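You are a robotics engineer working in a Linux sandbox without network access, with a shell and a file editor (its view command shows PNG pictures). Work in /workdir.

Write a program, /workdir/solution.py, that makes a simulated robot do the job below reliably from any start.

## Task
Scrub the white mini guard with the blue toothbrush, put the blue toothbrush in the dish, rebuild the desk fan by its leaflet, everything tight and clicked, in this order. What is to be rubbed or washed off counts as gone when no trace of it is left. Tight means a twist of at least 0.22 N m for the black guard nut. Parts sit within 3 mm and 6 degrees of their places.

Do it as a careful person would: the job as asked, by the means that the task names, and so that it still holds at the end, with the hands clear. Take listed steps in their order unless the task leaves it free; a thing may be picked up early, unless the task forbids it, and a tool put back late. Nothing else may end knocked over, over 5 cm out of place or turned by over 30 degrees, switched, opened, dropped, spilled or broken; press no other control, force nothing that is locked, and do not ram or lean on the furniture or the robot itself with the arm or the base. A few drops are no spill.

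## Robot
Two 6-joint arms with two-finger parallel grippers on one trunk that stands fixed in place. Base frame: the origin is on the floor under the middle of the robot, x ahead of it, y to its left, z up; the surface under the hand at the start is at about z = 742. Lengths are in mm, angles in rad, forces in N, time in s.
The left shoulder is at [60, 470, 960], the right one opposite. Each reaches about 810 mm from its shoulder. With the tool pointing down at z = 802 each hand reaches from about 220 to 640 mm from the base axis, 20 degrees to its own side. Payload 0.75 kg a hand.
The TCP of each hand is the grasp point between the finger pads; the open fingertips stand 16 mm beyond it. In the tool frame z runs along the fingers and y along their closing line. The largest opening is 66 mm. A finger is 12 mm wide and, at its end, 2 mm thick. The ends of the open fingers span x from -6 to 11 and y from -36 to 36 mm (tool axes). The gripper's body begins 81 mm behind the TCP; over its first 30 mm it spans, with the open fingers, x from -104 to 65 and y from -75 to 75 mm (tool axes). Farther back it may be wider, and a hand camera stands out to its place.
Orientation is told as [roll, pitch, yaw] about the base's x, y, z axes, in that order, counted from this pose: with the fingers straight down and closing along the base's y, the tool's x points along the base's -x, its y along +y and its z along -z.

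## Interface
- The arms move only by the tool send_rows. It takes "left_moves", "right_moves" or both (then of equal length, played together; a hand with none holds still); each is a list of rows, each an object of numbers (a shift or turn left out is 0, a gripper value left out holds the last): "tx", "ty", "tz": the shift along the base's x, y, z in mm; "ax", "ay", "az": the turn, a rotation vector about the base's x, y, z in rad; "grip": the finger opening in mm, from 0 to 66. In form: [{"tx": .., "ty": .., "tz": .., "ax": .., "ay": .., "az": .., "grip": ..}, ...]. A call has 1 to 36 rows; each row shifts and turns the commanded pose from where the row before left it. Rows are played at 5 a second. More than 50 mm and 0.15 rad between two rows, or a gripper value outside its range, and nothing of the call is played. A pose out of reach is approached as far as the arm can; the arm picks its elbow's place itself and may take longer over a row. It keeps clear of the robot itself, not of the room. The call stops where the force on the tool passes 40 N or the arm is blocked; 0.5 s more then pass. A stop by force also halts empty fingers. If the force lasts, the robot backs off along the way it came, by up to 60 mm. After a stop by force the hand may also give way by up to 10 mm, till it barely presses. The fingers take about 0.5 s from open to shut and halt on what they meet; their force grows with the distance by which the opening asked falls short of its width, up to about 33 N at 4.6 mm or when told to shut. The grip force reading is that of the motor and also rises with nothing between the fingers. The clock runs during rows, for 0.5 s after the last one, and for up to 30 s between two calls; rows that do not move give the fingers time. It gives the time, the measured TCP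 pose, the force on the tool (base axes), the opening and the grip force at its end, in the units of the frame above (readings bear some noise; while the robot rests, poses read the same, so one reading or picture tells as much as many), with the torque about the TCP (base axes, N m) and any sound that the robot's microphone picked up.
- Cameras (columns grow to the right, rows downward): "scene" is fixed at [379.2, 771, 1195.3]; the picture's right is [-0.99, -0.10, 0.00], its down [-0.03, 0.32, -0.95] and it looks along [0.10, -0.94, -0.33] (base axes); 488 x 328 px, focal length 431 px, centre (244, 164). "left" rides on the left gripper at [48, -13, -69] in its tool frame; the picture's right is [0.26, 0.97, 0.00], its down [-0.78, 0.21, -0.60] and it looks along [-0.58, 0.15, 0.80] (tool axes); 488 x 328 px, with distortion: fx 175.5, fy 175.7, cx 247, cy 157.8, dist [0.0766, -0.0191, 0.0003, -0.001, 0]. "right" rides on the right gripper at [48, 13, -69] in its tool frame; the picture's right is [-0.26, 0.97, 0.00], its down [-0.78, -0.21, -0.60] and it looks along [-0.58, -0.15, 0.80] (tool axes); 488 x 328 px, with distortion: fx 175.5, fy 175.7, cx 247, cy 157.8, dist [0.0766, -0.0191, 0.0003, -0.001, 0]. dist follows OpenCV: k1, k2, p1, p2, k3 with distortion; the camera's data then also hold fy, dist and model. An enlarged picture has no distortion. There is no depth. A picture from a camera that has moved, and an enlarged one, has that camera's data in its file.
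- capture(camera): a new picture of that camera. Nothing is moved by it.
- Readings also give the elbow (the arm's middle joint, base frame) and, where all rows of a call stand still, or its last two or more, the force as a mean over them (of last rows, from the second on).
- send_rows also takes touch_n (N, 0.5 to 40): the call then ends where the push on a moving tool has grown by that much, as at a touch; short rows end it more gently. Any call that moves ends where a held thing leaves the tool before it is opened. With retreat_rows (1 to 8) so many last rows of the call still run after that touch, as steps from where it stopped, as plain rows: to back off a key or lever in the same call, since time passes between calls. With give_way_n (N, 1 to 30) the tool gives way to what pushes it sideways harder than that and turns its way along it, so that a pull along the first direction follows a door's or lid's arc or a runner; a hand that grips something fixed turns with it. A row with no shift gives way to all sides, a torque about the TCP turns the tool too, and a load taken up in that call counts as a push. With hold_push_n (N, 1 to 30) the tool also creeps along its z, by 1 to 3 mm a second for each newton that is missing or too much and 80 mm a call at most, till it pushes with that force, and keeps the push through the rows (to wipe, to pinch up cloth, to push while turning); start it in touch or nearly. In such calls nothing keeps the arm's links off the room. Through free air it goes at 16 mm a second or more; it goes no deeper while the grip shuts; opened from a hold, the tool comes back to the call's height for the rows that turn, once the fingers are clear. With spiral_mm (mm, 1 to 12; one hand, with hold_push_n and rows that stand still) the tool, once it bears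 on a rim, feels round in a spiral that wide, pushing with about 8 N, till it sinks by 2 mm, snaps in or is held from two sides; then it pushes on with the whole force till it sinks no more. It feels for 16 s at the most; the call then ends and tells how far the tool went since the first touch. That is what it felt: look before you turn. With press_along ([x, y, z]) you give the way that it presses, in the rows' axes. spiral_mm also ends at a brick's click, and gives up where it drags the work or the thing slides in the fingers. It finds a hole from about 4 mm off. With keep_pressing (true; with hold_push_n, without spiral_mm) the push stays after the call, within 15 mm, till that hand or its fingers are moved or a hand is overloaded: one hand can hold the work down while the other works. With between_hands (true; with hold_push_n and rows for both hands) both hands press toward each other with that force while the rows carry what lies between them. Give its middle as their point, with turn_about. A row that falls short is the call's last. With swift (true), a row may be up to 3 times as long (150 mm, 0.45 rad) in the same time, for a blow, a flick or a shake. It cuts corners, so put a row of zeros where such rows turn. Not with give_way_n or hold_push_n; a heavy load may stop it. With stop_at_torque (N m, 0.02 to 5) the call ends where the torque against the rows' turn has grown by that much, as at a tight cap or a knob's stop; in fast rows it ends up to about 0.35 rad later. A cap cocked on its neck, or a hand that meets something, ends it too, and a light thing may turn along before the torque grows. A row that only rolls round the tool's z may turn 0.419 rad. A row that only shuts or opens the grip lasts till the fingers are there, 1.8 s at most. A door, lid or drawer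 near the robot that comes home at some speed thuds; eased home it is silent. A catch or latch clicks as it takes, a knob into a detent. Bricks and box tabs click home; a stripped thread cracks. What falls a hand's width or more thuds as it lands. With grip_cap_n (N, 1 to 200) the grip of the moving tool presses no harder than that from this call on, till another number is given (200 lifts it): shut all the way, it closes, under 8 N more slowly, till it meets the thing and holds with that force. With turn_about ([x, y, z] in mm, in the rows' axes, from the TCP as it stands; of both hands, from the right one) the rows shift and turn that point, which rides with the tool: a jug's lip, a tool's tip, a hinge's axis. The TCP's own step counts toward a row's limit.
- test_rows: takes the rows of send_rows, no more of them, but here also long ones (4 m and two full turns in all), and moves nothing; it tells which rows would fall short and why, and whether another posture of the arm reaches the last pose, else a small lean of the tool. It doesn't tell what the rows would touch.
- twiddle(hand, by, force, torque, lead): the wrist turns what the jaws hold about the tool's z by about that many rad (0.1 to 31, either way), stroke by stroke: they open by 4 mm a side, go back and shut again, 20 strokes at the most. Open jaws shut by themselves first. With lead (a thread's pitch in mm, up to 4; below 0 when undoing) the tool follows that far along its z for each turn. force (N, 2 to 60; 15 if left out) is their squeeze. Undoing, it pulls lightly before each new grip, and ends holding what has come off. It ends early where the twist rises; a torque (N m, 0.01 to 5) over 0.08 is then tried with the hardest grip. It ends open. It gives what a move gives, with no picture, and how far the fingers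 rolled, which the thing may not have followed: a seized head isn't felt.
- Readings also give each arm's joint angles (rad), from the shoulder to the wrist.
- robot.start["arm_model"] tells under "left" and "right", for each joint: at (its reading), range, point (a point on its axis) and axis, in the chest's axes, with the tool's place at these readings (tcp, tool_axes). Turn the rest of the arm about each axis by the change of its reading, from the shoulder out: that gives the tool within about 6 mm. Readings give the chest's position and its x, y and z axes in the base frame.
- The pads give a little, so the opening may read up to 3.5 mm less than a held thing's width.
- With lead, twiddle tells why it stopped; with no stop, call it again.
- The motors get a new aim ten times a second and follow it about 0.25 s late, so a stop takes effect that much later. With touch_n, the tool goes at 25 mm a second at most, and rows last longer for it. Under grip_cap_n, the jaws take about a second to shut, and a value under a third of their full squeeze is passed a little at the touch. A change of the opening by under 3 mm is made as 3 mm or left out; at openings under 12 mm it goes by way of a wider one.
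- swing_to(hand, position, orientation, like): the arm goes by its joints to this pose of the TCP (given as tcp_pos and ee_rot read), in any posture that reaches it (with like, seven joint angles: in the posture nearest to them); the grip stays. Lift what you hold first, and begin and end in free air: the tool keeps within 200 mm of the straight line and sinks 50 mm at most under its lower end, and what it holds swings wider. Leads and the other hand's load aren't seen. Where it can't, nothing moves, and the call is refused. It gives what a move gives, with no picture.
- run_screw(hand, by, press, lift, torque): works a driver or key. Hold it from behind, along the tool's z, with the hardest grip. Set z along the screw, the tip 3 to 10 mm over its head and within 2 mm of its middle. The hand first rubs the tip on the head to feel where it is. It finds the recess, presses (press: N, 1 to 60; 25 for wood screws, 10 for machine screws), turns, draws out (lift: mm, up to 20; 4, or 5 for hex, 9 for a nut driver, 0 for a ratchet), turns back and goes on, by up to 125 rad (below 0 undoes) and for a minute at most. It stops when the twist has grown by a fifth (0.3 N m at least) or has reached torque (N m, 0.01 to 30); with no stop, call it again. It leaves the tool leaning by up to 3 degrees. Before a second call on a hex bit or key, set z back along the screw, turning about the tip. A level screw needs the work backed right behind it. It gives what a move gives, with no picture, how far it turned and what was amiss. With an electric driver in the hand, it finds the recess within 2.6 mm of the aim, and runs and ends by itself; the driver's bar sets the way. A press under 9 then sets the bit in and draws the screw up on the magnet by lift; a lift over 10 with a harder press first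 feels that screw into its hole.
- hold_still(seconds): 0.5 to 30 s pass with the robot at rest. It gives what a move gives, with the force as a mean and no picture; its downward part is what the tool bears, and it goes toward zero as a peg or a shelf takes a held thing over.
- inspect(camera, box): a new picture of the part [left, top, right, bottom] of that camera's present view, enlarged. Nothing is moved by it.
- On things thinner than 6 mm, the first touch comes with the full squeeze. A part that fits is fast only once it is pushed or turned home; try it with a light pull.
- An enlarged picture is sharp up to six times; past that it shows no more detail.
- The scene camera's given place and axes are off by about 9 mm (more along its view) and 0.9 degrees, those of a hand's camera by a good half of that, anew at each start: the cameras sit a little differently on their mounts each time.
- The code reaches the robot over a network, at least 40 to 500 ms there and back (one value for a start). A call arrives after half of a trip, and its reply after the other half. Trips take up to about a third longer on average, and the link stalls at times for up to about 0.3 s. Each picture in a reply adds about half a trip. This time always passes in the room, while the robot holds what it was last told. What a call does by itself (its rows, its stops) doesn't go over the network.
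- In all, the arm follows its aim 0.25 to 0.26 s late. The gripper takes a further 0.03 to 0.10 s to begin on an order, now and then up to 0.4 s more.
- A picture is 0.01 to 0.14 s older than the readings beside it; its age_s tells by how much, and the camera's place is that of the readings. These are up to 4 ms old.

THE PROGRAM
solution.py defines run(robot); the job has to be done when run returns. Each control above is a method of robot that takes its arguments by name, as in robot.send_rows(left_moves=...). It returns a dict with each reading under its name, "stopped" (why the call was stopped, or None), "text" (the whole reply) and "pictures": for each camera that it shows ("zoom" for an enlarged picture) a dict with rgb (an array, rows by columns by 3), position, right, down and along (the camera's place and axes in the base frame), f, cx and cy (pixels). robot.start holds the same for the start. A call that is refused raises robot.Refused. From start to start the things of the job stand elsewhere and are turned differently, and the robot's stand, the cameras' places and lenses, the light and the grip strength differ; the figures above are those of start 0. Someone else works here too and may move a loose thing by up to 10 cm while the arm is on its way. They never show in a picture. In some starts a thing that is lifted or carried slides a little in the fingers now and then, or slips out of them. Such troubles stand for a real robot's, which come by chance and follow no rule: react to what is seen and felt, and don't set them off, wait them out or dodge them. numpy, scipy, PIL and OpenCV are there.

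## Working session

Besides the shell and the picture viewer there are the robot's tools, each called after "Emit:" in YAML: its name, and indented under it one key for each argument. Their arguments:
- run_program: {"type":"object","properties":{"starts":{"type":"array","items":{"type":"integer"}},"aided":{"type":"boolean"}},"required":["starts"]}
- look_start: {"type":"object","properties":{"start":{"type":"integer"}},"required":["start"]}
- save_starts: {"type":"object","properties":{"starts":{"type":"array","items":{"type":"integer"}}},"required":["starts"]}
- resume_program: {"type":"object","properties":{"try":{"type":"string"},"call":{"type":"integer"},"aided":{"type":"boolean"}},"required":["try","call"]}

Start 0 reads:
time: 0.0
left_tcp_pos: [338.1, 101.1, 1037.3]
left_ee_rot: [0.014, 0.009, -0.005]
left_ft_force: [-0.7, 0.2, 0.5]
left_moment: [0.0, 0.02, 0.02]
left_gripper_width: 66.1
left_finger_force: 0.0
left_joint angles: [0.925, 0.379, 0.0, 1.124, 0.0, 1.656, 0.92]
left_elbow: [159.9, 337.0, 1217.0]
right_tcp_pos: [319.3, -149.8, 1055.1]
right_ee_rot: [-0.011, 0.009, 0.004]
right_ft_force: [0.3, 0.2, 0.3]
right_moment: [0.05, -0.01, 0.01]
right_gripper_width: 66.1
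right_finger_force: 0.0
right_joint angles: [0.89, 0.188, 0.0, 1.344, 0.0, 1.621, 0.887]
right_elbow: [132.0, -380.9, 1243.0]
chest position: [-0.0, 0.1, 960.0]
chest axes: [[1.0, 0.0, 0.0], [0.0, 1.0, 0.0], [0.0, 0.0, 1.0]]
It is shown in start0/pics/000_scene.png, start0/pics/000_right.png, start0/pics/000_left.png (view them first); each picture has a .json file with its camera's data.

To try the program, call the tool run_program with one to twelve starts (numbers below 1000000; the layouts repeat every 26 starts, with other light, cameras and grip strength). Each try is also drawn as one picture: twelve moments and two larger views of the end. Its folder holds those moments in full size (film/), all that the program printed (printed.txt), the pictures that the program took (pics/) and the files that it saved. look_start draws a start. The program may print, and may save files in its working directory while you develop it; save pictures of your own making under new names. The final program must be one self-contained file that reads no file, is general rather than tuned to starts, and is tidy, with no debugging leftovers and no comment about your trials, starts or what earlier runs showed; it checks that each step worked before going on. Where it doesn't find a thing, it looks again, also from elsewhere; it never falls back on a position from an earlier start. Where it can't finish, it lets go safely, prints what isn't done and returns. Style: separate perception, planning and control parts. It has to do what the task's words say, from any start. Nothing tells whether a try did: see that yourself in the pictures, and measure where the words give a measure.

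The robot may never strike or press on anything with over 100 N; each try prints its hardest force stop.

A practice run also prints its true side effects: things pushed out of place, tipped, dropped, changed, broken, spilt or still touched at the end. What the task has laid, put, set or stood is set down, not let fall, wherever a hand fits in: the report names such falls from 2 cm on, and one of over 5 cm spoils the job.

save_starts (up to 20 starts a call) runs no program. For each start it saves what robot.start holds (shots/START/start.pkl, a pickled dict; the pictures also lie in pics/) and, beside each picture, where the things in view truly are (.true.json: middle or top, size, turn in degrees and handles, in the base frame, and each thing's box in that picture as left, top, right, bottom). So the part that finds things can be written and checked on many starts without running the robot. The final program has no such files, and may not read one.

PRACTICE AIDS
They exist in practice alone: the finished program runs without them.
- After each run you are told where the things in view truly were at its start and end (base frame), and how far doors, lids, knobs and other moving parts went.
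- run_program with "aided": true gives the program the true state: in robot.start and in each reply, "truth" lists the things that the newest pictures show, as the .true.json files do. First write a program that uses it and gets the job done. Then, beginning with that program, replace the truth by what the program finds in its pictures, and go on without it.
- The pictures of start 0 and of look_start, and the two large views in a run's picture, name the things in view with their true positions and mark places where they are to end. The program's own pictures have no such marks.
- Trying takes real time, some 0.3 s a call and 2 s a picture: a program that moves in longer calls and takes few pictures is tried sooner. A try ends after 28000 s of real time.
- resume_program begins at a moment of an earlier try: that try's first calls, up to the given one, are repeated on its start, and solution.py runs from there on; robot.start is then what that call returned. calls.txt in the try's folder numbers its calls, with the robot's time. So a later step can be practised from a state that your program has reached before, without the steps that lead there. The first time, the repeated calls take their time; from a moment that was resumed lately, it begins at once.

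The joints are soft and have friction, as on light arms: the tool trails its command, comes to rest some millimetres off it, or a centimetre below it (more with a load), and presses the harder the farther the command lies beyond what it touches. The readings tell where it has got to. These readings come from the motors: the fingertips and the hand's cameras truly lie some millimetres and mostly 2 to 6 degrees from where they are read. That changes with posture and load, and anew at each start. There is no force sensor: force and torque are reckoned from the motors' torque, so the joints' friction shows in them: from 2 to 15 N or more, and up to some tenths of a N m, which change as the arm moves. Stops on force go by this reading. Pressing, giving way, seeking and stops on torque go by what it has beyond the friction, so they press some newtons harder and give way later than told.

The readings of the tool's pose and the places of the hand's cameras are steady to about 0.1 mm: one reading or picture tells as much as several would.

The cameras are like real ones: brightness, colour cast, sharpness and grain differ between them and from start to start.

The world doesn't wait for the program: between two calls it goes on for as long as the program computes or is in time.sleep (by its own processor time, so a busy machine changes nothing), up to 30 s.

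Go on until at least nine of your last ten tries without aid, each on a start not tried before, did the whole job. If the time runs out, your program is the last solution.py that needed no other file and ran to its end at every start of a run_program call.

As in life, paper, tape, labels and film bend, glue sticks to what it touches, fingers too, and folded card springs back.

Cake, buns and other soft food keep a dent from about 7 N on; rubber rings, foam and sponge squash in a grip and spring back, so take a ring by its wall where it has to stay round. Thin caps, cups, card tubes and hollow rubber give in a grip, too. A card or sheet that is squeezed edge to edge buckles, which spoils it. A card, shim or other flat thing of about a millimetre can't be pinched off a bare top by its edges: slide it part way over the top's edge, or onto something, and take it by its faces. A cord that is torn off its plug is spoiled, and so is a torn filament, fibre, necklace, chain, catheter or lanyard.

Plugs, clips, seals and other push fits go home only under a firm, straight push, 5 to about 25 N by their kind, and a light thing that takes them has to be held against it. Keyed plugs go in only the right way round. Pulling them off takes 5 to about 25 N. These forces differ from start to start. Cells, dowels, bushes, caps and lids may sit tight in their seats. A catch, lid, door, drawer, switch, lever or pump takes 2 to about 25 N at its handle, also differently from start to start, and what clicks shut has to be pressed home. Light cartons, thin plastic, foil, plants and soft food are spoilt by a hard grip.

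```bash
cd /workdir; ls -laR . | head -50; cat start0/pics/*.json; nproc; free -g; python3 -V; pip list 2>/dev/null
```

```text
.:
total 16
drwxr-xr-x  4 agent agent 4096 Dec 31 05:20 .
drwxr-xr-x 22 root  root  4096 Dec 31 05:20 ..
drwxr-xr-x  2 agent agent 4096 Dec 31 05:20 pics
drwxr-xr-x  3 agent agent 4096 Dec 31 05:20 start0

./pics:
total 8
drwxr-xr-x 2 agent agent 4096 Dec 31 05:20 .
drwxr-xr-x 4 agent agent 4096 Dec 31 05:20 ..

./start0:
total 12
drwxr-xr-x 3 agent agent 4096 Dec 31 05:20 .
drwxr-xr-x 4 agent agent 4096 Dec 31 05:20 ..
drwxr-xr-x 2 agent agent 4096 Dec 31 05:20 pics

./start0/pics:
total 764
drwxr-xr-x 2 agent agent   4096 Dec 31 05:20 .
drwxr-xr-x 3 agent agent   4096 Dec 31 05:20 ..
-rw-r--r-- 1 agent agent    273 Jan  1  1970 000_left.json
-rw-r--r-- 1 agent agent 257969 Jan  1  1970 000_left.png
-rw-r--r-- 1 agent agent    276 Jan  1  1970 000_right.json
-rw-r--r-- 1 agent agent 243990 Jan  1  1970 000_right.png
-rw-r--r-- 1 agent agent    196 Jan  1  1970 000_scene.json
-rw-r--r-- 1 agent agent 257065 Jan  1  1970 000_scene.png
{"position": [291.4, 86.9, 1106.3], "right": [-0.2525, 0.9675, 0.0154], "down": [0.7822, 0.1946, 0.5919], "along": [0.5697, 0.1615, -0.8058], "f": 175.5, "cx": 247.0, "cy": 157.8, "fy": 175.7, "dist": [0.0766, -0.0191, 0.0003, -0.001, 0], "model": "radial", "age_s": 0.025}{"position": [272.4, -136.1, 1124.2], "right": [0.2522, 0.9676, -0.0128], "down": [0.7813, -0.1958, 0.5927], "along": [0.571, -0.1595, -0.8053], "f": 175.5, "cx": 247.0, "cy": 157.8, "fy": 175.7, "dist": [0.0766, -0.0191, 0.0003, -0.001, 0], "model": "radial", "age_s": 0.041}{"position": [379.2, 771.0, 1195.3], "right": [-0.9947, -0.1025, 0.0], "down": [-0.0333, 0.3233, -0.9457], "along": [0.0969, -0.9407, -0.325], "f": 431.4, "cx": 244.0, "cy": 164.0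, "age_s": 0.089}2
               total        used        free      shared  buff/cache   available
Mem:               3           0           3           0           0           3
Swap:              0           0           0
Python 3.13.15
```

View /workdir/start0/pics/000_scene.png

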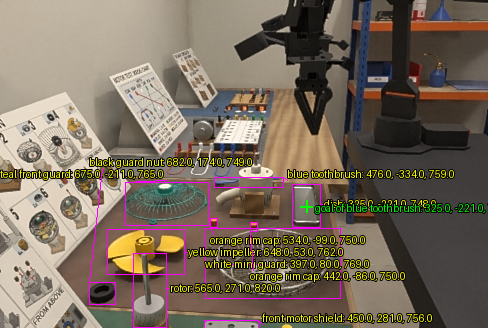

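View /workdir/start0/pics/000_right.png

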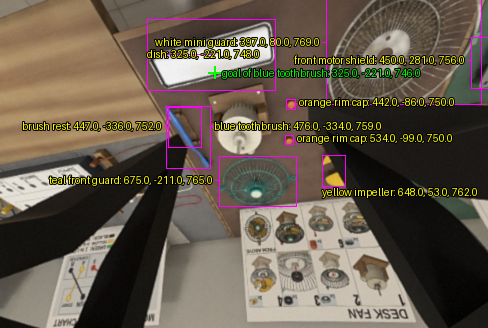

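View /workdir/start0/pics/000_left.png

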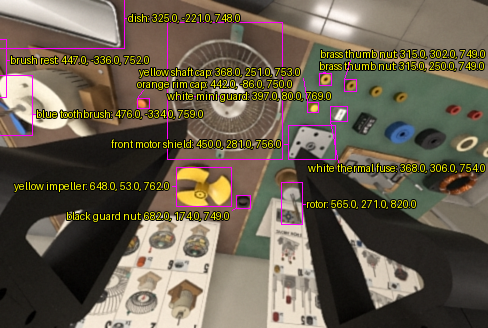

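Emit:
save_starts:
  starts: [0,1,2,3,4,5,6,7,8,9,10,11,12,13,14,15,16,17,18,19]

```text
shots/0: start.pkl, pics/000_scene.true.json, pics/000_right.true.json, pics/000_left.true.json
shots/1: start.pkl, pics/000_scene.true.json, pics/000_right.true.json, pics/000_left.true.json
shots/2: start.pkl, pics/000_scene.true.json, pics/000_right.true.json, pics/000_left.true.json
shots/3: start.pkl, pics/000_scene.true.json, pics/000_right.true.json, pics/000_left.true.json
shots/4: start.pkl, pics/000_scene.true.json, pics/000_right.true.json, pics/000_left.true.json
shots/5: start.pkl, pics/000_scene.true.json, pics/000_right.true.json, pics/000_left.true.json
shots/6: start.pkl, pics/000_scene.true.json, pics/000_right.true.json, pics/000_left.true.json
shots/7: start.pkl, pics/000_scene.true.json, pics/000_right.true.json, pics/000_left.true.json
shots/8: start.pkl, pics/000_scene.true.json, pics/000_right.true.json, pics/000_left.true.json
shots/9: start.pkl, pics/000_scene.true.json, pics/000_right.true.json, pics/000_left.true.json
shots/10: start.pkl, pics/000_scene.true.json, pics/000_right.true.json, pics/000_left.true.json
shots/11: start.pkl, pics/000_scene.true.json, pics/000_right.true.json, pics/000_left.true.json
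shots/12: start.pkl, pics/000_scene.true.json, pics/000_right.true.json, pics/000_left.true.json
shots/13: start.pkl, pics/000_scene.true.json, pics/000_right.true.json, pics/000_left.true.json
shots/14: start.pkl, pics/000_scene.true.json, pics/000_right.true.json, pics/000_left.true.json
shots/15: start.pkl, pics/000_scene.true.json, pics/000_right.true.json, pics/000_left.true.json
shots/16: start.pkl, pics/000_scene.true.json, pics/000_right.true.json, pics/000_left.true.json
shots/17: start.pkl, pics/000_scene.true.json, pics/000_right.true.json, pics/000_left.true.json
shots/18: start.pkl, pics/000_scene.true.json, pics/000_right.true.json, pics/000_left.true.json
shots/19: start.pkl, pics/000_scene.true.json, pics/000_right.true.json, pics/000_left.true.json
```

Emit:
look_start:
  start: 1

```text
time: 0.0
left_tcp_pos: [323.1, 142.9, 1062.0]
left_ee_rot: [0.012, 0.011, -0.004]
left_ft_force: [-0.4, -0.5, -0.1]
left_moment: [-0.01, 0.01, -0.01]
left_gripper_width: 66.0
left_finger_force: 0.0
left_joint angles: [0.894, 0.222, 0.0, 1.278, 0.002, 1.66, 0.89]
left_elbow: [138.1, 374.0, 1240.1]
right_tcp_pos: [274.9, -87.1, 1068.2]
right_ee_rot: [-0.014, 0.005, 0.004]
right_ft_force: [0.2, 0.4, -0.6]
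right_moment: [-0.03, 0.02, 0.0]
right_gripper_width: 66.0
right_finger_force: 0.1
right_joint angles: [1.059, 0.297, 0.0, 1.147, 0.0, 1.714, 1.054]
right_elbow: [131.0, -344.2, 1230.0]
chest position: [-0.2, -0.1, 960.1]
chest axes: [[1.0, 0.0, 0.0], [0.0, 1.0, 0.0], [0.0, 0.0, 1.0]]
pictures: runs/002_start1/pics/000_scene.png, runs/002_start1/pics/000_right.png, runs/002_start1/pics/000_left.png
```

Emit:
save_starts:
  starts: [20,21,22,23,24,25,26,27,28,29,30,31,32,33,34,35,36,37,38,39]

```text
shots/20: start.pkl, pics/000_scene.true.json, pics/000_right.true.json, pics/000_left.true.json
shots/21: start.pkl, pics/000_scene.true.json, pics/000_right.true.json, pics/000_left.true.json
shots/22: start.pkl, pics/000_scene.true.json, pics/000_right.true.json, pics/000_left.true.json
shots/23: start.pkl, pics/000_scene.true.json, pics/000_right.true.json, pics/000_left.true.json
shots/24: start.pkl, pics/000_scene.true.json, pics/000_right.true.json, pics/000_left.true.json
shots/25: start.pkl, pics/000_scene.true.json, pics/000_right.true.json, pics/000_left.true.json
shots/26: start.pkl, pics/000_scene.true.json, pics/000_right.true.json, pics/000_left.true.json
shots/27: start.pkl, pics/000_scene.true.json, pics/000_right.true.json, pics/000_left.true.json
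shots/28: start.pkl, pics/000_scene.true.json, pics/000_right.true.json, pics/000_left.true.json
shots/29: start.pkl, pics/000_scene.true.json, pics/000_right.true.json, pics/000_left.true.json
shots/30: start.pkl, pics/000_scene.true.json, pics/000_right.true.json, pics/000_left.true.json
shots/31: start.pkl, pics/000_scene.true.json, pics/000_right.true.json, pics/000_left.true.json
shots/32: start.pkl, pics/000_scene.true.json, pics/000_right.true.json, pics/000_left.true.json
shots/33: start.pkl, pics/000_scene.true.json, pics/000_right.true.json, pics/000_left.true.json
shots/34: start.pkl, pics/000_scene.true.json, pics/000_right.true.json, pics/000_left.true.json
shots/35: start.pkl, pics/000_scene.true.json, pics/000_right.true.json, pics/000_left.true.json
shots/36: start.pkl, pics/000_scene.true.json, pics/000_right.true.json, pics/000_left.true.json
shots/37: start.pkl, pics/000_scene.true.json, pics/000_right.true.json, pics/000_left.true.json
shots/38: start.pkl, pics/000_scene.true.json, pics/000_right.true.json, pics/000_left.true.json
shots/39: start.pkl, pics/000_scene.true.json, pics/000_right.true.json, pics/000_left.true.json
```

```bash
cd /workdir; ls shots/0 shots/0/pics; for c in scene right left; do echo; echo == $c; cat shots/0/pics/000_$c.true.json; done; python3 -c "
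import pickle
d=pickle.load(open('shots/0/start.pkl','rb'))
for k,v in d.items():
    if k=='pictures':
        for c,p in v.items(): print(c,{a:(b if a!='rgb' else b.shape) for a,b in p.items()})
    else: print(k,':',v)
import cv2,scipy,numpy;print(cv2.__version__,scipy.__version__,numpy.__version__)
"; python3 -c "import matplotlib; print(matplotlib.__version__)"; python3 -c "import torch"; python3 -c "import sklearn"; which gcc g++ cc
```

```text
shots/0:
pics
start.pkl

shots/0/pics:
000_left.json
000_left.png
000_left.true.json
000_right.json
000_right.png
000_right.true.json
000_scene.json
000_scene.png
000_scene.true.json

== scene
{"time_s": 0.0, "things": [{"name": "blue toothbrush", "centre": [476.0, -334.0, 759.0], "size": [190.0, 12.0, 27.0], "yaw": -175.0, "tilt": 180, "foot_top_z": [745.0, 772.0], "box": [214, 177, 283, 187]}, {"name": "white mini guard", "centre": [397.0, 80.0, 769.0], "size": [212.0, 244.0, 54.0], "yaw": -89.0, "tilt": 0, "foot_top_z": [742.0, 796.0], "box": [205, 228, 340, 298]}, {"name": "dish", "top": [325.0, -221.0, 746.0], "size": [219.0, 54.0], "yaw": -90.0}, {"name": "teal front guard", "centre": [675.0, -211.0, 765.0], "size": [212.0, 244.0, 47.0], "yaw": -180.0, "tilt": 0, "foot_top_z": [741.0, 788.0], "box": [125, 182, 208, 225]}, {"name": "black guard nut", "centre": [682.0, 174.0, 749.0], "size": [42.0, 42.0, 14.0], "yaw": -88.0, "tilt": 0, "foot_top_z": [742.0, 756.0], "box": [89, 282, 115, 304]}, {"name": "yellow impeller", "centre": [648.0, 53.0, 762.0], "size": [147.0, 148.0, 40.0], "yaw": 84.0, "tilt": 0, "foot_top_z": [742.0, 782.0], "box": [107, 229, 184, 274]}, {"name": "orange rim cap", "centre": [534.0, -99.0, 750.0], "size": [16.0, 16.0, 16.0], "yaw": -162.0, "tilt": 0, "foot_top_z": [742.0, 758.0], "box": [210, 218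, 217, 227]}, {"name": "orange rim cap", "centre": [442.0, -86.0, 750.0], "size": [16.0, 16.0, 16.0], "yaw": -86.0, "tilt": 0, "foot_top_z": [742.0, 758.0], "box": [250, 222, 257, 231]}, {"name": "dish", "centre": [325.0, -221.0, 748.0], "size": [225.0, 60.0, 13.0], "yaw": -90.0, "tilt": 0, "foot_top_z": [742.0, 755.0], "box": [292, 184, 320, 227]}, {"name": "yellow shaft cap", "centre": [368.0, 251.0, 753.0], "size": [15.0, 15.0, 23.0], "yaw": 90.0, "tilt": 0, "foot_top_z": [742.0, 765.0]}, {"name": "brass thumb nut", "centre": [315.0, 250.0, 749.0], "size": [18.0, 18.0, 14.0], "yaw": 90.0, "tilt": 0, "foot_top_z": [742.0, 756.0]}, {"name": "white thermal fuse", "centre": [368.0, 306.0, 754.0], "size": [14.0, 22.0, 24.0], "yaw": -90.0, "tilt": 0, "foot_top_z": [742.0, 766.0]}, {"name": "front motor shield", "centre": [450.0, 281.0, 756.0], "size": [80.0, 80.0, 29.0], "yaw": -90.0, "tilt": 0, "foot_top_z": [742.0, 771.0], "box": [204, 320, 258, 328]}, {"name": "brass thumb nut", "centre": [315.0, 302.0, 749.0], "size": [18.0, 18.0, 14.0], "yaw": 90.0, "tilt": 0, "foot_top_z": [742.0, 756.0]}, {"name": "rotor", "centre": [565.0, 271.0, 820.0], "size": [45.0, 45.0, 135.0], "yaw": 90.0, "tilt": 0, "foot_top_z": [753.0, 888.0], "box": [133, 253, 166, 327]}, {"name": "brush rest", "centre": [447.0, -336.0, 752.0], "size": [26.0, 100.0, 20.0], "yaw": -85.0, "tilt": 0, "foot_top_z": [742.0, 762.0]}]}
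== right
{"time_s": 0.0, "things": [{"name": "blue toothbrush", "centre": [476.0, -334.0, 759.0], "size": [190.0, 12.0, 27.0], "yaw": -175.0, "tilt": 180, "foot_top_z": [745.0, 772.0], "box": [166, 106, 210, 168]}, {"name": "white mini guard", "centre": [397.0, 80.0, 769.0], "size": [212.0, 244.0, 54.0], "yaw": -89.0, "tilt": 0, "foot_top_z": [742.0, 796.0], "box": [326, -16, 481, 104]}, {"name": "dish", "top": [325.0, -221.0, 746.0], "size": [219.0, 54.0], "yaw": -90.0}, {"name": "teal front guard", "centre": [675.0, -211.0, 765.0], "size": [212.0, 244.0, 47.0], "yaw": -180.0, "tilt": 0, "foot_top_z": [741.0, 788.0], "box": [219, 156, 296, 206]}, {"name": "black guard nut", "centre": [682.0, 174.0, 749.0], "size": [42.0, 42.0, 14.0], "yaw": -88.0, "tilt": 0, "foot_top_z": [742.0, 756.0]}, {"name": "yellow impeller", "centre": [648.0, 53.0, 762.0], "size": [147.0, 148.0, 40.0], "yaw": 84.0, "tilt": 0, "foot_top_z": [742.0, 782.0], "box": [322, 155, 345, 186]}, {"name": "orange rim cap", "centre": [534.0, -99.0, 750.0], "size": [16.0, 16.0, 16.0], "yaw": -162.0, "tilt": 0, "foot_top_z": [742.0, 758.0], "box": [285, 135, 293, 144]}, {"name": "orange rim cap", "centre": [442.0, -86.0, 750.0], "size": [16.0, 16.0, 16.0], "yaw": -86.0, "tilt": 0, "foot_top_z": [742.0, 758.0], "box": [286, 99, 295, 109]}, {"name": "dish", "centre": [325.0, -221.0, 748.0], "size": [225.0, 60.0, 13.0], "yaw": -90.0, "tilt": 0, "foot_top_z": [742.0, 755.0], "box": [147, 19, 275, 90]}, {"name": "yellow shaft cap", "centre": [368.0, 251.0, 753.0], "size": [15.0, 15.0, 23.0], "yaw": 90.0, "tilt": 0, "foot_top_z": [742.0, 765.0]}, {"name": "brass thumb nut", "centre": [315.0, 250.0, 749.0], "size": [18.0, 18.0, 14.0], "yaw": 90.0, "tilt": 0, "foot_top_z": [742.0, 756.0]}, {"name": "white thermal fuse",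 "centre": [368.0, 306.0, 754.0], "size": [14.0, 22.0, 24.0], "yaw": -90.0, "tilt": 0, "foot_top_z": [742.0, 766.0]}, {"name": "front motor shield", "centre": [450.0, 281.0, 756.0], "size": [80.0, 80.0, 29.0], "yaw": -90.0, "tilt": 0, "foot_top_z": [742.0, 771.0], "box": [471, 37, 506, 88]}, {"name": "brass thumb nut", "centre": [315.0, 302.0, 749.0], "size": [18.0, 18.0, 14.0], "yaw": 90.0, "tilt": 0, "foot_top_z": [742.0, 756.0]}, {"name": "rotor", "centre": [565.0, 271.0, 820.0], "size": [45.0, 45.0, 135.0], "yaw": 90.0, "tilt": 0, "foot_top_z": [753.0, 888.0]}, {"name": "brush rest", "centre": [447.0, -336.0, 752.0], "size": [26.0, 100.0, 20.0], "yaw": -85.0, "tilt": 0, "foot_top_z": [742.0, 762.0], "box": [168, 107, 201, 147]}]}
== left
{"time_s": 0.0, "things": [{"name": "blue toothbrush", "centre": [476.0, -334.0, 759.0], "size": [190.0, 12.0, 27.0], "yaw": -175.0, "tilt": 180, "foot_top_z": [745.0, 772.0], "box": [-14, 75, 32, 135]}, {"name": "white mini guard", "centre": [397.0, 80.0, 769.0], "size": [212.0, 244.0, 54.0], "yaw": -89.0, "tilt": 0, "foot_top_z": [742.0, 796.0], "box": [167, 22, 282, 159]}, {"name": "dish", "top": [325.0, -221.0, 746.0], "size": [219.0, 54.0], "yaw": -90.0}, {"name": "teal front guard", "centre": [675.0, -211.0, 765.0], "size": [212.0, 244.0, 47.0], "yaw": -180.0, "tilt": 0, "foot_top_z": [741.0, 788.0]}, {"name": "black guard nut", "centre": [682.0, 174.0, 749.0], "size": [42.0, 42.0, 14.0], "yaw": -88.0, "tilt": 0, "foot_top_z": [742.0, 756.0], "box": [236, 195, 250, 208]}, {"name": "yellow impeller", "centre": [648.0, 53.0, 762.0], "size": [147.0, 148.0, 40.0], "yaw": 84.0, "tilt": 0, "foot_top_z": [742.0, 782.0], "box": [176, 167, 231, 206]}, {"name": "orange rim cap", "centre": [534.0, -99.0, 750.0], "size": [16.0, 16.0, 16.0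], "yaw": -162.0, "tilt": 0, "foot_top_z": [742.0, 758.0]}, {"name": "orange rim cap", "centre": [442.0, -86.0, 750.0], "size": [16.0, 16.0, 16.0], "yaw": -86.0, "tilt": 0, "foot_top_z": [742.0, 758.0], "box": [137, 98, 149, 108]}, {"name": "dish", "centre": [325.0, -221.0, 748.0], "size": [225.0, 60.0, 13.0], "yaw": -90.0, "tilt": 0, "foot_top_z": [742.0, 755.0], "box": [-14, -16, 124, 48]}, {"name": "yellow shaft cap", "centre": [368.0, 251.0, 753.0], "size": [15.0, 15.0, 23.0], "yaw": 90.0, "tilt": 0, "foot_top_z": [742.0, 765.0], "box": [307, 102, 318, 112]}, {"name": "brass thumb nut", "centre": [315.0, 250.0, 749.0], "size": [18.0, 18.0, 14.0], "yaw": 90.0, "tilt": 0, "foot_top_z": [742.0, 756.0], "box": [319, 73, 331, 85]}, {"name": "white thermal fuse", "centre": [368.0, 306.0, 754.0], "size": [14.0, 22.0, 24.0], "yaw": -90.0, "tilt": 0, "foot_top_z": [742.0, 766.0], "box": [330, 106, 347, 121]}, {"name": "front motor shield", "centre": [450.0, 281.0, 756.0], "size": [80.0, 80.0, 29.0], "yaw": -90.0, "tilt": 0, "foot_top_z": [742.0, 771.0], "box": [288, 125, 335, 159]}, {"name": "brass thumb nut", "centre": [315.0, 302.0, 749.0], "size": [18.0, 18.0, 14.0], "yaw": 90.0, "tilt": 0, "foot_top_z": [742.0, 756.0], "box": [344, 79, 356, 91]}, {"name": "rotor", "centre": [565.0, 271.0, 820.0], "size": [45.0, 45.0, 135.0], "yaw": 90.0, "tilt": 0, "foot_top_z": [753.0, 888.0], "box": [281, 182, 302, 224]}, {"name": "brush rest", "centre": [447.0, -336.0, 752.0], "size": [26.0, 100.0, 20.0], "yaw": -85.0, "tilt": 0, "foot_top_z": [742.0, 762.0], "box": [-15, 39, 6, 97]}]}stopped : None
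text : time: 0.0
left_tcp_pos: [338.1, 101.1, 1037.3]
left_ee_rot: [0.014, 0.009, -0.005]
left_ft_force: [-0.7, 0.2, 0.5]
left_moment: [0.0, 0.02, 0.02]
left_gripper_width: 66.1
left_finger_force: 0.0
left_joint angles: [0.925, 0.379, 0.0, 1.124, 0.0, 1.656, 0.92]
left_elbow: [159.9, 337.0, 1217.0]
right_tcp_pos: [319.3, -149.8, 1055.1]
right_ee_rot: [-0.011, 0.009, 0.004]
right_ft_force: [0.3, 0.2, 0.3]
right_moment: [0.05, -0.01, 0.01]
right_gripper_width: 66.1
right_finger_force: 0.0
right_joint angles: [0.89, 0.188, 0.0, 1.344, 0.0, 1.621, 0.887]
right_elbow: [132.0, -380.9, 1243.0]
chest position: [-0.0, 0.1, 960.0]
chest axes: [[1.0, 0.0, 0.0], [0.0, 1.0, 0.0], [0.0, 0.0, 1.0]]
time : 0.0
left_tcp_pos : [338.1, 101.1, 1037.3]
left_ee_rot : [0.014, 0.009, -0.005]
left_ft_force : [-0.7, 0.2, 0.5]
left_moment : [0.0, 0.02, 0.02]
left_gripper_width : 66.1
left_finger_force : 0.0
left_joint angles : [0.925, 0.379, 0.0, 1.124, 0.0, 1.656, 0.92]
left_elbow : [159.9, 337.0, 1217.0]
right_tcp_pos : [319.3, -149.8, 1055.1]
right_ee_rot : [-0.011, 0.009, 0.004]
right_ft_force : [0.3, 0.2, 0.3]
right_moment : [0.05, -0.01, 0.01]
right_gripper_width : 66.1
right_finger_force : 0.0
right_joint angles : [0.89, 0.188, 0.0, 1.344, 0.0, 1.621, 0.887]
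right_elbow : [132.0, -380.9, 1243.0]
chest position : [-0.0, 0.1, 960.0]
chest axes : [[1.0, 0.0, 0.0], [0.0, 1.0, 0.0], [0.0, 0.0, 1.0]]
scene {'position': array([ 379.2,  771. , 1195.3]), 'right': array([-0.9947, -0.1025,  0.    ]), 'down': array([-0.0333,  0.3233, -0.9457]), 'along': array([ 0.0969, -0.9407, -0.325 ]), 'f': 431.4, 'cx': 244.0, 'cy': 164.0, 'age_s': 0.089, 'rgb': (328, 488, 3)}
right {'position': array([ 272.4, -136.1, 1124.2]), 'right': array([ 0.2522,  0.9676, -0.0128]), 'down': array([ 0.7813, -0.1958,  0.5927]), 'along': array([ 0.571 , -0.1595, -0.8053]), 'f': 175.5, 'cx': 247.0, 'cy': 157.8, 'fy': 175.7, 'dist': array([ 0.0766, -0.0191,  0.0003, -0.001 ,  0.    ]), 'model': 'radial', 'age_s': 0.041, 'rgb': (328, 488, 3)}
left {'position': array([ 291.4,   86.9, 1106.3]), 'right': array([-0.2525,  0.9675,  0.0154]), 'down': array([0.7822, 0.1946, 0.5919]), 'along': array([ 0.5697,  0.1615, -0.8058]), 'f': 175.5, 'cx': 247.0, 'cy': 157.8, 'fy': 175.7, 'dist': array([ 0.0766, -0.0191,  0.0003, -0.001 ,  0.    ]), 'model': 'radial', 'age_s': 0.025, 'rgb': (328, 488, 3)}
arm_model : {'left': {'at': [0.9252, 0.37874, 0.0, 1.12434, -0.0007, 1.65632, 0.91979], 'range': [[-3.05433, 3.05433], [-1.81514, 1.22173], [0.0, 0.0], [0.03491, 3.10669], [-3.05433, 3.05433], [-1.8326, 2.19911], [-3.05433, 3.05433]], 'point': [[60.0, 470.0, -48.0], [60.0, 470.0, 0.0], [60.0, 470.0, 0.0], [160.0, 337.2, 256.7], [280.1, 177.8, 270.3], [340.1, 98.1, 277.1], [339.1, 99.7, 172.3]], 'axis': [[0.0, 0.0, -1.0], [0.7987, 0.6017, 0.0], [0.0, 0.0, 0.0], [0.7987, 0.6017, 0.0], [-0.6003, 0.7969, -0.0677], [0.7987, 0.6017, 0.0007], [0.0101, -0.0146, 0.9998]], 'slides': [False, False, False, False, False, False, False], 'tcp': [338.2, 101.1, 77.3], 'tool_axes': [[-0.9999, 0.0044,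 0.0094], [0.0045, 0.9999, 0.0145], [-0.0093, 0.0146, -0.9999]]}, 'right': {'at': [0.89012, 0.18902, 0.0, 1.34408, 0.00035, 1.62193, 0.8861], 'range': [[-3.05433, 3.05433], [-1.81514, 1.22173], [0.0, 0.0], [0.03491, 3.10669], [-3.05433, 3.05433], [-1.8326, 2.19911], [-3.05433, 3.05433]], 'point': [[60.0, -470.0, -48.1], [60.0, -470.0, 0.0], [60.0, -470.0, 0.0], [132.3, -380.8, 283.5], [258.1, -225.4, 291.0], [321.0, -147.8, 294.8], [320.0, -148.8, 190.1]], 'axis': [[0.0, 0.0, 1.0], [-0.7771, 0.6294, 0.0], [0.0, 0.0, 0.0], [-0.7771, 0.6294, 0.0], [0.6289, 0.7765, 0.0378], [-0.7771, 0.6294, 0.0004], [-0.0087, -0.0101, -0.9999]], 'slides': [False, False, False, False, False, False, False], 'tcp': [319.3, -149.8, 95.1], 'tool_axes': [[-1.0, -0.0031, 0.0079], [-0.0032, 0.9999, -0.0101], [-0.0079, -0.0101, -0.9999]]}}
4.12.0 1.16.1 2.3.5Traceback (most recent call last):
  File "<string>", line 1, in <module>
    import matplotlib; print(matplotlib.__version__)
    ^^^^^^^^^^^^^^^^^
ModuleNotFoundError: No module named 'matplotlib'
Traceback (most recent call last):
  File "<string>", line 1, in <module>
    import torch
ModuleNotFoundError: No module named 'torch'
Traceback (most recent call last):
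  File "<string>", line 1, in <module>
    import sklearn
ModuleNotFoundError: No module named 'sklearn'
which: no gcc in (/usr/local/sbin:/usr/local/bin:/usr/sbin:/usr/bin:/sbin:/bin)
which: no g++ in (/usr/local/sbin:/usr/local/bin:/usr/sbin:/usr/bin:/sbin:/bin)
which: no cc in (/usr/local/sbin:/usr/local/bin:/usr/sbin:/usr/bin:/sbin:/bin)
```

```bash
mkdir -p /workdir/dev /workdir/v; cd /workdir; cat > dev/util.py <<'E'
import pickle,json,numpy as np,cv2,glob,os
def load(s): return pickle.load(open(f'/workdir/shots/{s}/start.pkl','rb'))
def truth(s):
    return json.load(open(f'/workdir/shots/{s}/pics/000_scene.true.json'))['things']
def sheet(ims,cols,path,scale=1,labels=None,rgb=True):
    out=[]
    H=max(i.shape[0] for i in ims);W=max(i.shape[1] for i in ims)
    for k,i in enumerate(ims):
        if i.ndim==2: i=np.dstack([i]*3)
        c=np.zeros((H,W,3),np.uint8);c[:i.shape[0],:i.shape[1]]=i
        if scale!=1: c=cv2.resize(c,None,fx=scale,fy=scale,interpolation=cv2.INTER_CUBIC if scale>1 else cv2.INTER_AREA)
        if labels is not None:
            cv2.putText(c,str(labels[k]),(3,16),0,0.55,(0,0,0),3);cv2.putText(c,str(labels[k]),(3,16),0,0.55,(255,255,0),1)
        out.append(c)
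    while len(out)%cols: out.append(np.zeros_like(out[0]))
    g=np.vstack([np.hstack(out[r:r+cols]) for r in range(0,len(out),cols)])
    cv2.imwrite(path,g[:,:,::-1] if rgb else g)
E
cd dev; python3 -c "
from util import *
for s in range(28):
    t=truth(s)
    print(s,' | '.join(f\"{x['name'].split()[-2][:4] if len(x['name'].split())>1 else ''}{x['name'].split()[-1][:4]} {x['centre'][0]:.0f},{x['centre'][1]:.0f},{x['foot_top_z'][0]:.0f} y{x['yaw']:.0f}\" for x in t if 'centre' in x and x['name'] in ('blue toothbrush','white mini guard','teal front guard','black guard nut','yellow impeller','orange rim cap','dish','brush rest')))
names=set()
for s in range(40):
    for x in truth(s): names.add((x['name'],tuple(x['size'])))
for n in sorted(names): print(n)
sheet([load(s)['pictures'][c]['rgb'] for s in range(4) for c in ('scene','left','right')],3,'../v/a.png')
"
```

```text
0 bluetoot 476,-334,745 y-175 | miniguar 397,80,742 y-89 | fronguar 675,-211,741 y-180 | guarnut 682,174,742 y-88 | yellimpe 648,53,742 y84 | rimcap 534,-99,742 y-162 | rimcap 442,-86,742 y-86 | dish 325,-221,742 y-90 | brusrest 447,-336,742 y-85
1 bluetoot 470,-243,745 y-178 | miniguar 409,166,742 y-88 | fronguar 675,-111,741 y-180 | guarnut 619,303,742 y-3 | yellimpe 641,184,742 y90 | rimcap 536,-181,742 y6 | rimcap 381,24,742 y11 | dish 325,-121,742 y-90 | brusrest 441,-244,742 y-88
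2 bluetoot 479,-236,745 y-180 | miniguar 441,175,742 y-84 | fronguar 670,-91,741 y-179 | guarnut 650,290,742 y-80 | yellimpe 692,153,742 y-89 | rimcap 394,3,742 y143 | rimcap 511,-188,742 y8 | dish 325,-121,742 y-90 | brusrest 450,-236,742 y-90
3 bluetoot 512,-199,745 y-180 | miniguar 416,224,742 y-7 | fronguar 675,-61,741 y-180 | guarnut 604,319,742 y92 | yellimpe 687,193,742 y110 | rimcap 490,57,742 y98 | rimcap 438,-129,742 y83 | dish 325,-71,742 y-90 | brusrest 483,-199,742 y-90
4 bluetoot 527,-200,745 y179 | miniguar 430,225,742 y-91 | fronguar 662,-58,741 y179 | guarnut 607,334,742 y-54 | yellimpe 658,193,742 y97 | rimcap 455,91,742 y-166 | rimcap 675,315,742 y-115 | dish 325,-71,742 y-90 | brusrest 498,-199,742 y-91
5 bluetoot 487,-345,745 y-178 | miniguar 431,85,742 y-101 | fronguar 675,-211,741 y-180 | guarnut 527,-152,742 y-168 | yellimpe 681,77,742 y106 | rimcap 433,-102,742 y38 | dish 325,-221,742 y-90 | brusrest 458,-346,742 y-88
6 bluetoot 479,-236,745 y-180 | miniguar 397,171,742 y-89 | fronguar 644,-101,741 y-86 | guarnut 574,249,742 y-8 | yellimpe 650,118,742 y82 | rimcap 453,34,742 y147 | rimcap 402,-185,742 y114 | dish 325,-121,742 y-90 | brusrest 450,-236,742 y-90
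7 bluetoot 520,-301,745 y-178 | miniguar 458,44,742 y-91 | fronguar 725,-211,741 y-180 | guarnut 545,204,742 y179 | yellimpe 703,92,742 y-23 | rimcap 561,-107,742 y168 | rimcap 592,-152,742 y-163 | dish 375,-221,742 y-90 | brusrest 491,-302,742 y-88
8 bluetoot 426,-257,745 y164 | miniguar 371,115,742 y9 | fronguar 625,-161,741 y-180 | guarnut 552,232,742 y-152 | yellimpe 606,98,742 y102 | rimcap 491,-184,742 y-148 | rimcap 329,-182,742 y55 | dish 275,-171,742 y-90 | brusrest 398,-249,742 y-106
9 bluetoot 481,-247,745 y-178 | miniguar 446,147,742 y-90 | fronguar 675,-111,741 y-180 | guarnut 636,269,742 y96 | yellimpe 677,136,742 y102 | rimcap 394,3,742 y-67 | rimcap 400,-188,742 y-78 | dish 325,-121,742 y-90 | brusrest 452,-247,742 y-88
10 bluetoot 491,-348,745 y-179 | miniguar 422,47,742 y-87 | fronguar 675,-211,741 y-180 | guarnut 647,189,742 y98 | yellimpe 663,62,742 y-82 | rimcap 498,201,742 y112 | rimcap 543,-243,742 y94
11 bluetoot 430,-298,745 y179 | miniguar 377,119,742 y-90 | fronguar 625,-161,741 y-180 | guarnut 471,-24,742 y179 | yellimpe 629,151,742 y106 | rimcap 558,32,742 y113 | rimcap 369,-60,742 y166 | dish 275,-171,742 y-90 | brusrest 401,-297,742 y-91
12 bluetoot 467,-208,745 y-177 | miniguar 404,180,742 y-12 | fronguar 675,-111,741 y-180 | guarnut 655,269,742 y-15 | yellimpe 645,112,742 y-8 | rimcap 442,11,742 y53 | rimcap 484,-7,742 y56 | dish 325,-121,742 y-90 | brusrest 438,-210,742 y-87
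13 bluetoot 433,-293,745 y177 | miniguar 385,119,742 y84 | fronguar 625,-161,741 y-180 | guarnut 670,237,742 y-35 | yellimpe 637,93,742 y110 | rimcap 423,-43,742 y-26 | rimcap 382,-32,742 y84 | dish 275,-171,742 y-90
14 bluetoot 474,-308,745 y-179 | miniguar 372,59,742 y-15 | fronguar 675,-211,741 y-180 | guarnut 643,171,742 y-83 | yellimpe 624,33,742 y115 | rimcap 529,-155,742 y61 | rimcap 405,-120,742 y-88 | dish 325,-221,742 y-90 | brusrest 445,-308,742 y-89
15 bluetoot 419,-282,745 y-177 | miniguar 383,91,742 y-93 | fronguar 625,-161,741 y-180 | guarnut 578,242,742 y134 | yellimpe 637,85,742 y111 | rimcap 343,-69,742 y154 | rimcap 399,267,742 y2 | dish 275,-171,742 y-90 | brusrest 390,-284,742 y-87
16 bluetoot 426,-289,745 y-176 | miniguar 392,105,742 y-92 | fronguar 625,-161,741 y-180 | guarnut 391,-51,742 y108 | yellimpe 622,118,742 y95 | rimcap 487,-97,742 y-170 | rimcap 294,-32,742 y84 | dish 275,-171,742 y-90 | brusrest 396,-290,742 y-86
17 bluetoot 536,-195,745 y180 | miniguar 403,223,742 y101 | fronguar 675,-61,741 y-180 | guarnut 585,302,742 y90 | yellimpe 687,193,742 y110 | rimcap 473,62,742 y-20 | rimcap 405,56,742 y-76 | dish 325,-71,742 y-90 | brusrest 507,-195,742 y-90
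18 bluetoot 470,-290,745 y-172 | miniguar 405,95,742 y92 | fronguar 675,-211,741 y-180 | guarnut 663,190,742 y43 | yellimpe 651,40,742 y50 | rimcap 542,-95,742 y40 | rimcap 418,-94,742 y155
19 bluetoot 479,-236,745 y-180 | miniguar 416,162,742 y-84 | fronguar 675,-111,741 y-180 | guarnut 617,301,742 y94 | yellimpe 661,140,742 y113 | rimcap 525,15,742 y49 | rimcap 387,-186,742 y120 | dish 325,-121,742 y-90
20 bluetoot 418,-278,745 y168 | miniguar 397,97,742 y-89 | fronguar 625,-161,741 y-180 | guarnut 648,239,742 y-15 | yellimpe 625,99,742 y102 | rimcap 480,232,742 y132 | rimcap 374,-214,742 y-34 | dish 275,-171,742 y-90 | brusrest 389,-272,742 y-102
21 bluetoot 470,-199,745 y-172 | miniguar 410,176,742 y-81 | fronguar 675,-111,741 y-180 | guarnut 606,262,742 y88 | yellimpe 667,122,742 y108 | rimcap 681,313,742 y97 | rimcap 538,-61,742 y-43 | dish 325,-121,742 y-90 | brusrest 441,-204,742 y-82
22 bluetoot 425,-346,745 y-179 | miniguar 384,85,742 y-81 | fronguar 624,-207,741 y180 | guarnut 406,-106,742 y-178 | yellimpe 631,61,742 y111 | rimcap 618,196,742 y-63 | rimcap 470,-88,742 y-175 | dish 275,-221,742 y-90 | brusrest 396,-347,742 y-89
23 bluetoot 469,-244,745 y179 | miniguar 387,156,742 y-87 | fronguar 675,-111,741 y-180 | guarnut 651,304,742 y124 | yellimpe 633,150,742 y-88 | rimcap 538,-166,742 y167 | rimcap 426,-191,742 y-28
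24 bluetoot 501,-244,745 y-180 | miniguar 397,166,742 y80 | fronguar 675,-111,741 y-180 | guarnut 579,225,742 y87 | yellimpe 687,176,742 y96 | rimcap 608,297,742 y-112 | rimcap 503,-3,742 y-61 | dish 325,-121,742 y-90 | brusrest 472,-244,742 y-90
25 bluetoot 479,-236,745 y-180 | miniguar 409,155,742 y-95 | fronguar 663,-109,741 y179 | guarnut 579,298,742 y97 | yellimpe 661,128,742 y101 | rimcap 388,-3,742 y149 | rimcap 429,4,742 y161 | dish 325,-121,742 y-90 | brusrest 450,-236,742 y-90
26 bluetoot 476,-334,745 y-175 | miniguar 397,80,742 y-89 | fronguar 675,-211,741 y-180 | guarnut 682,174,742 y-88 | yellimpe 648,53,742 y84 | rimcap 534,-99,742 y-162 | rimcap 442,-86,742 y-86 | dish 325,-221,742 y-90 | brusrest 447,-336,742 y-85
27 bluetoot 470,-243,745 y-178 | miniguar 409,166,742 y-88 | fronguar 675,-111,741 y-180 | guarnut 619,303,742 y-3 | yellimpe 641,184,742 y90 | rimcap 536,-181,742 y6 | rimcap 381,24,742 y11 | dish 325,-121,742 y-90Traceback (most recent call last):
  File "<string>", line 8, in <module>
    for x in truth(s): names.add((x['name'],tuple(x['size'])))
                                                  ~^^^^^^^^
KeyError: 'size'
```

View /workdir/v/a.png

```text
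The path /workdir/v/a.png does not exist. Please provide a valid path.
```

```bash
cd /workdir/dev; python3 -c "
from util import *
names={}
for s in range(40):
    for x in truth(s):
        if 'size' not in x: print(s,x)
        names.setdefault((x['name'],tuple(x.get('size',()))),[]).append(s)
for n in sorted(names): print(n,len(names[n]))
sheet([load(s)['pictures'][c]['rgb'] for s in range(4) for c in ('scene','left','right')],3,'../v/a.png')
"
```

```text
2 {'name': 'brown lead', 'centre': [493.0, -386.0, 751.0], 'corners': [[478.0, -316.0, 744.0], [475.0, -467.0, 771.0], [511.0, -467.0, 771.0], [506.0, -317.0, 744.0]], 'top_z': 772.0, 'box': [299, 314, 334, 328]}
3 {'name': 'brown lead', 'centre': [493.0, -336.0, 751.0], 'corners': [[478.0, -265.0, 744.0], [475.0, -417.0, 771.0], [511.0, -417.0, 771.0], [506.0, -267.0, 744.0]], 'top_z': 772.0, 'box': [282, 322, 303, 328]}
7 {'name': 'brown lead', 'centre': [543.0, -486.0, 751.0], 'corners': [[528.0, -416.0, 744.0], [525.0, -567.0, 771.0], [561.0, -567.0, 771.0], [556.0, -417.0, 744.0]], 'top_z': 772.0, 'box': [253, 323, 275, 328]}
15 {'name': 'brown lead', 'centre': [443.0, -436.0, 751.0], 'corners': [[428.0, -366.0, 744.0], [425.0, -517.0, 771.0], [461.0, -517.0, 771.0], [456.0, -367.0, 744.0]], 'top_z': 772.0}
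16 {'name': 'brown lead', 'centre': [443.0, -436.0, 751.0], 'corners': [[428.0, -365.0, 744.0], [425.0, -517.0, 771.0], [461.0, -517.0, 771.0], [456.0, -367.0, 744.0]], 'top_z': 772.0, 'box': [308, 174, 326, 197]}
16 {'name': 'blue lead', 'centre': [515.0, -436.0, 751.0], 'corners': [[502.0, -361.0, 744.0], [497.0, -517.0, 771.0], [533.0, -517.0, 771.0], [528.0, -361.0, 744.0]], 'top_z': 772.0, 'box': [273, 172, 303, 196]}
21 {'name': 'brown lead', 'centre': [493.0, -386.0, 751.0], 'corners': [[478.0, -316.0, 744.0], [475.0, -467.0, 771.0], [511.0, -467.0, 771.0], [506.0, -317.0, 744.0]], 'top_z': 772.0, 'box': [264, 127, 285, 152]}
25 {'name': 'brown lead', 'centre': [493.0, -386.0, 751.0], 'corners': [[478.0, -316.0, 744.0], [475.0, -467.0, 771.0], [511.0, -467.0, 771.0], [506.0, -317.0, 744.0]], 'top_z': 772.0, 'box': [271, 122, 296, 151]}
34 {'name': 'brown lead', 'centre': [443.0, -436.0, 751.0], 'corners': [[428.0, -366.0, 744.0], [425.0, -517.0, 771.0], [461.0, -517.0, 771.0], [456.0, -367.0, 744.0]], 'top_z': 772.0, 'box': [268, 306, 302, 328]}
('black capacitor', (18.0, 38.0, 30.0)) 5
('black guard nut', (42.0, 42.0, 14.0)) 40
('blue bearing cover', (42.0, 42.0, 25.0)) 4
('blue lead', ()) 1
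('blue plug', (12.0, 12.0, 44.0)) 2
('blue toothbrush', (190.0, 12.0, 27.0)) 40
('brass thumb nut', (18.0, 18.0, 14.0)) 80
('brown lead', ()) 8
('brown plug', (12.0, 12.0, 44.0)) 2
('brush rest', (26.0, 100.0, 20.0)) 31
('dish', (219.0, 54.0)) 40
('dish', (225.0, 60.0, 13.0)) 37
('drilled block', (66.0, 66.0, 44.0)) 8
('front motor shield', (80.0, 80.0, 29.0)) 33
('orange rim cap', (16.0, 16.0, 16.0)) 79
('rear motor frame', (160.0, 80.0, 89.0)) 4
('rotor', (45.0, 45.0, 135.0)) 24
('stator', (80.0, 80.0, 42.0)) 4
('teal front guard', (212.0, 244.0, 47.0)) 40
('white mini guard', (212.0, 244.0, 54.0)) 40
('white thermal fuse', (14.0, 22.0, 24.0)) 34
('yellow impeller', (147.0, 148.0, 40.0)) 40
('yellow shaft cap', (15.0, 15.0, 23.0)) 36
```

View /workdir/v/a.png

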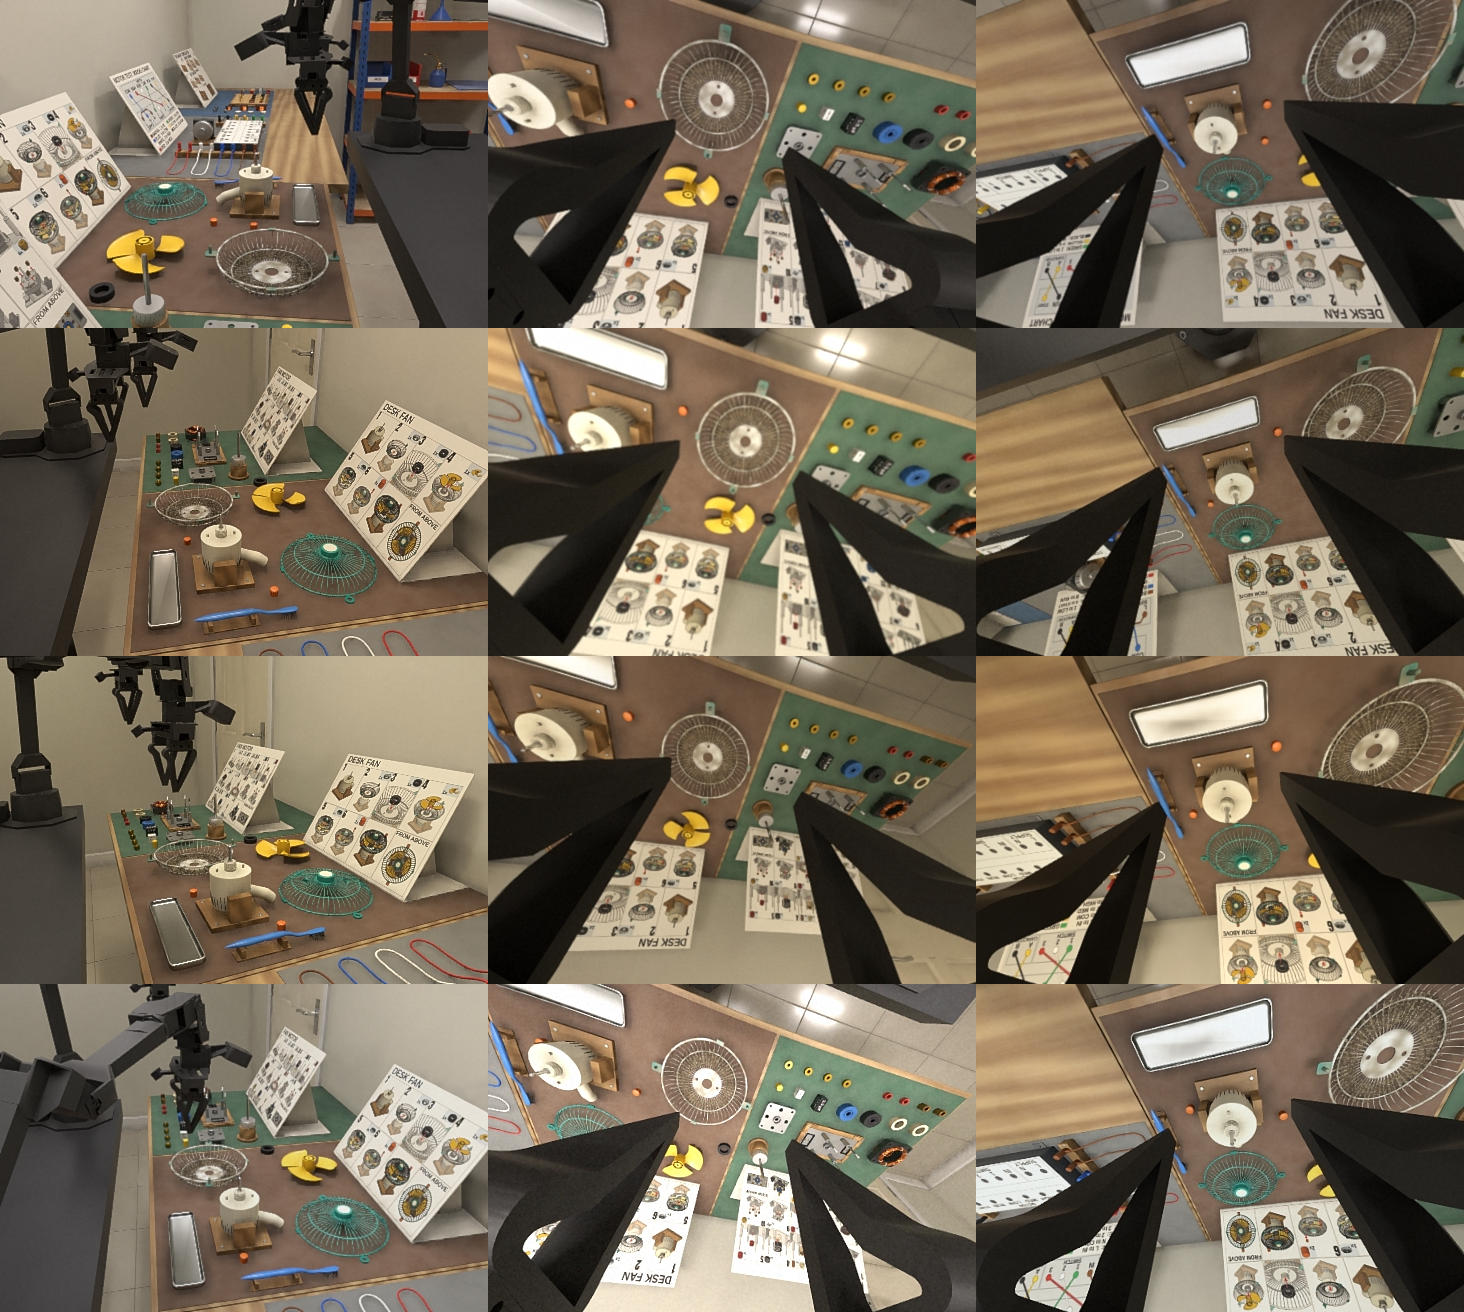

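```bash
cd /workdir; cat > solution.py <<'E'
import numpy as np, cv2, pickle, time
def run(robot):
    print(robot.start.get('truth'))
    print([a for a in dir(robot)])
    def z(cam,box,name):
        t=time.time()
        r=robot.inspect(camera=cam,box=box)
        p=r['pictures']['zoom']
        print(name,time.time()-t,r['text'],{k:(v if k!='rgb' else v.shape) for k,v in p.items()}, list(r.keys()))
        cv2.imwrite(name+'.png',p['rgb'][:,:,::-1])
    z('scene',[330,60,488,260],'leaf')
    z('scene',[345,75,425,160],'leaf1')
    z('scene',[395,100,488,190],'leaf2')
    z('scene',[330,125,410,210],'leaf3')
    z('scene',[360,150,450,250],'leaf4')
    z('scene',[185,185,280,270],'motor')
    z('scene',[150,150,245,205],'guard')
    z('scene',[275,200,385,280],'teal')
    z('scene',[245,145,315,195],'imp')
    z('scene',[190,260,305,310],'brush')
    z('left',[205,20,320,170],'guardtop')
    z('right',[225,110,290,185],'motortop')
    z('right',[225,170,310,230],'tealtop')
    z('left',[210,160,295,215],'imptop')
E
```

```text
(no output)
```

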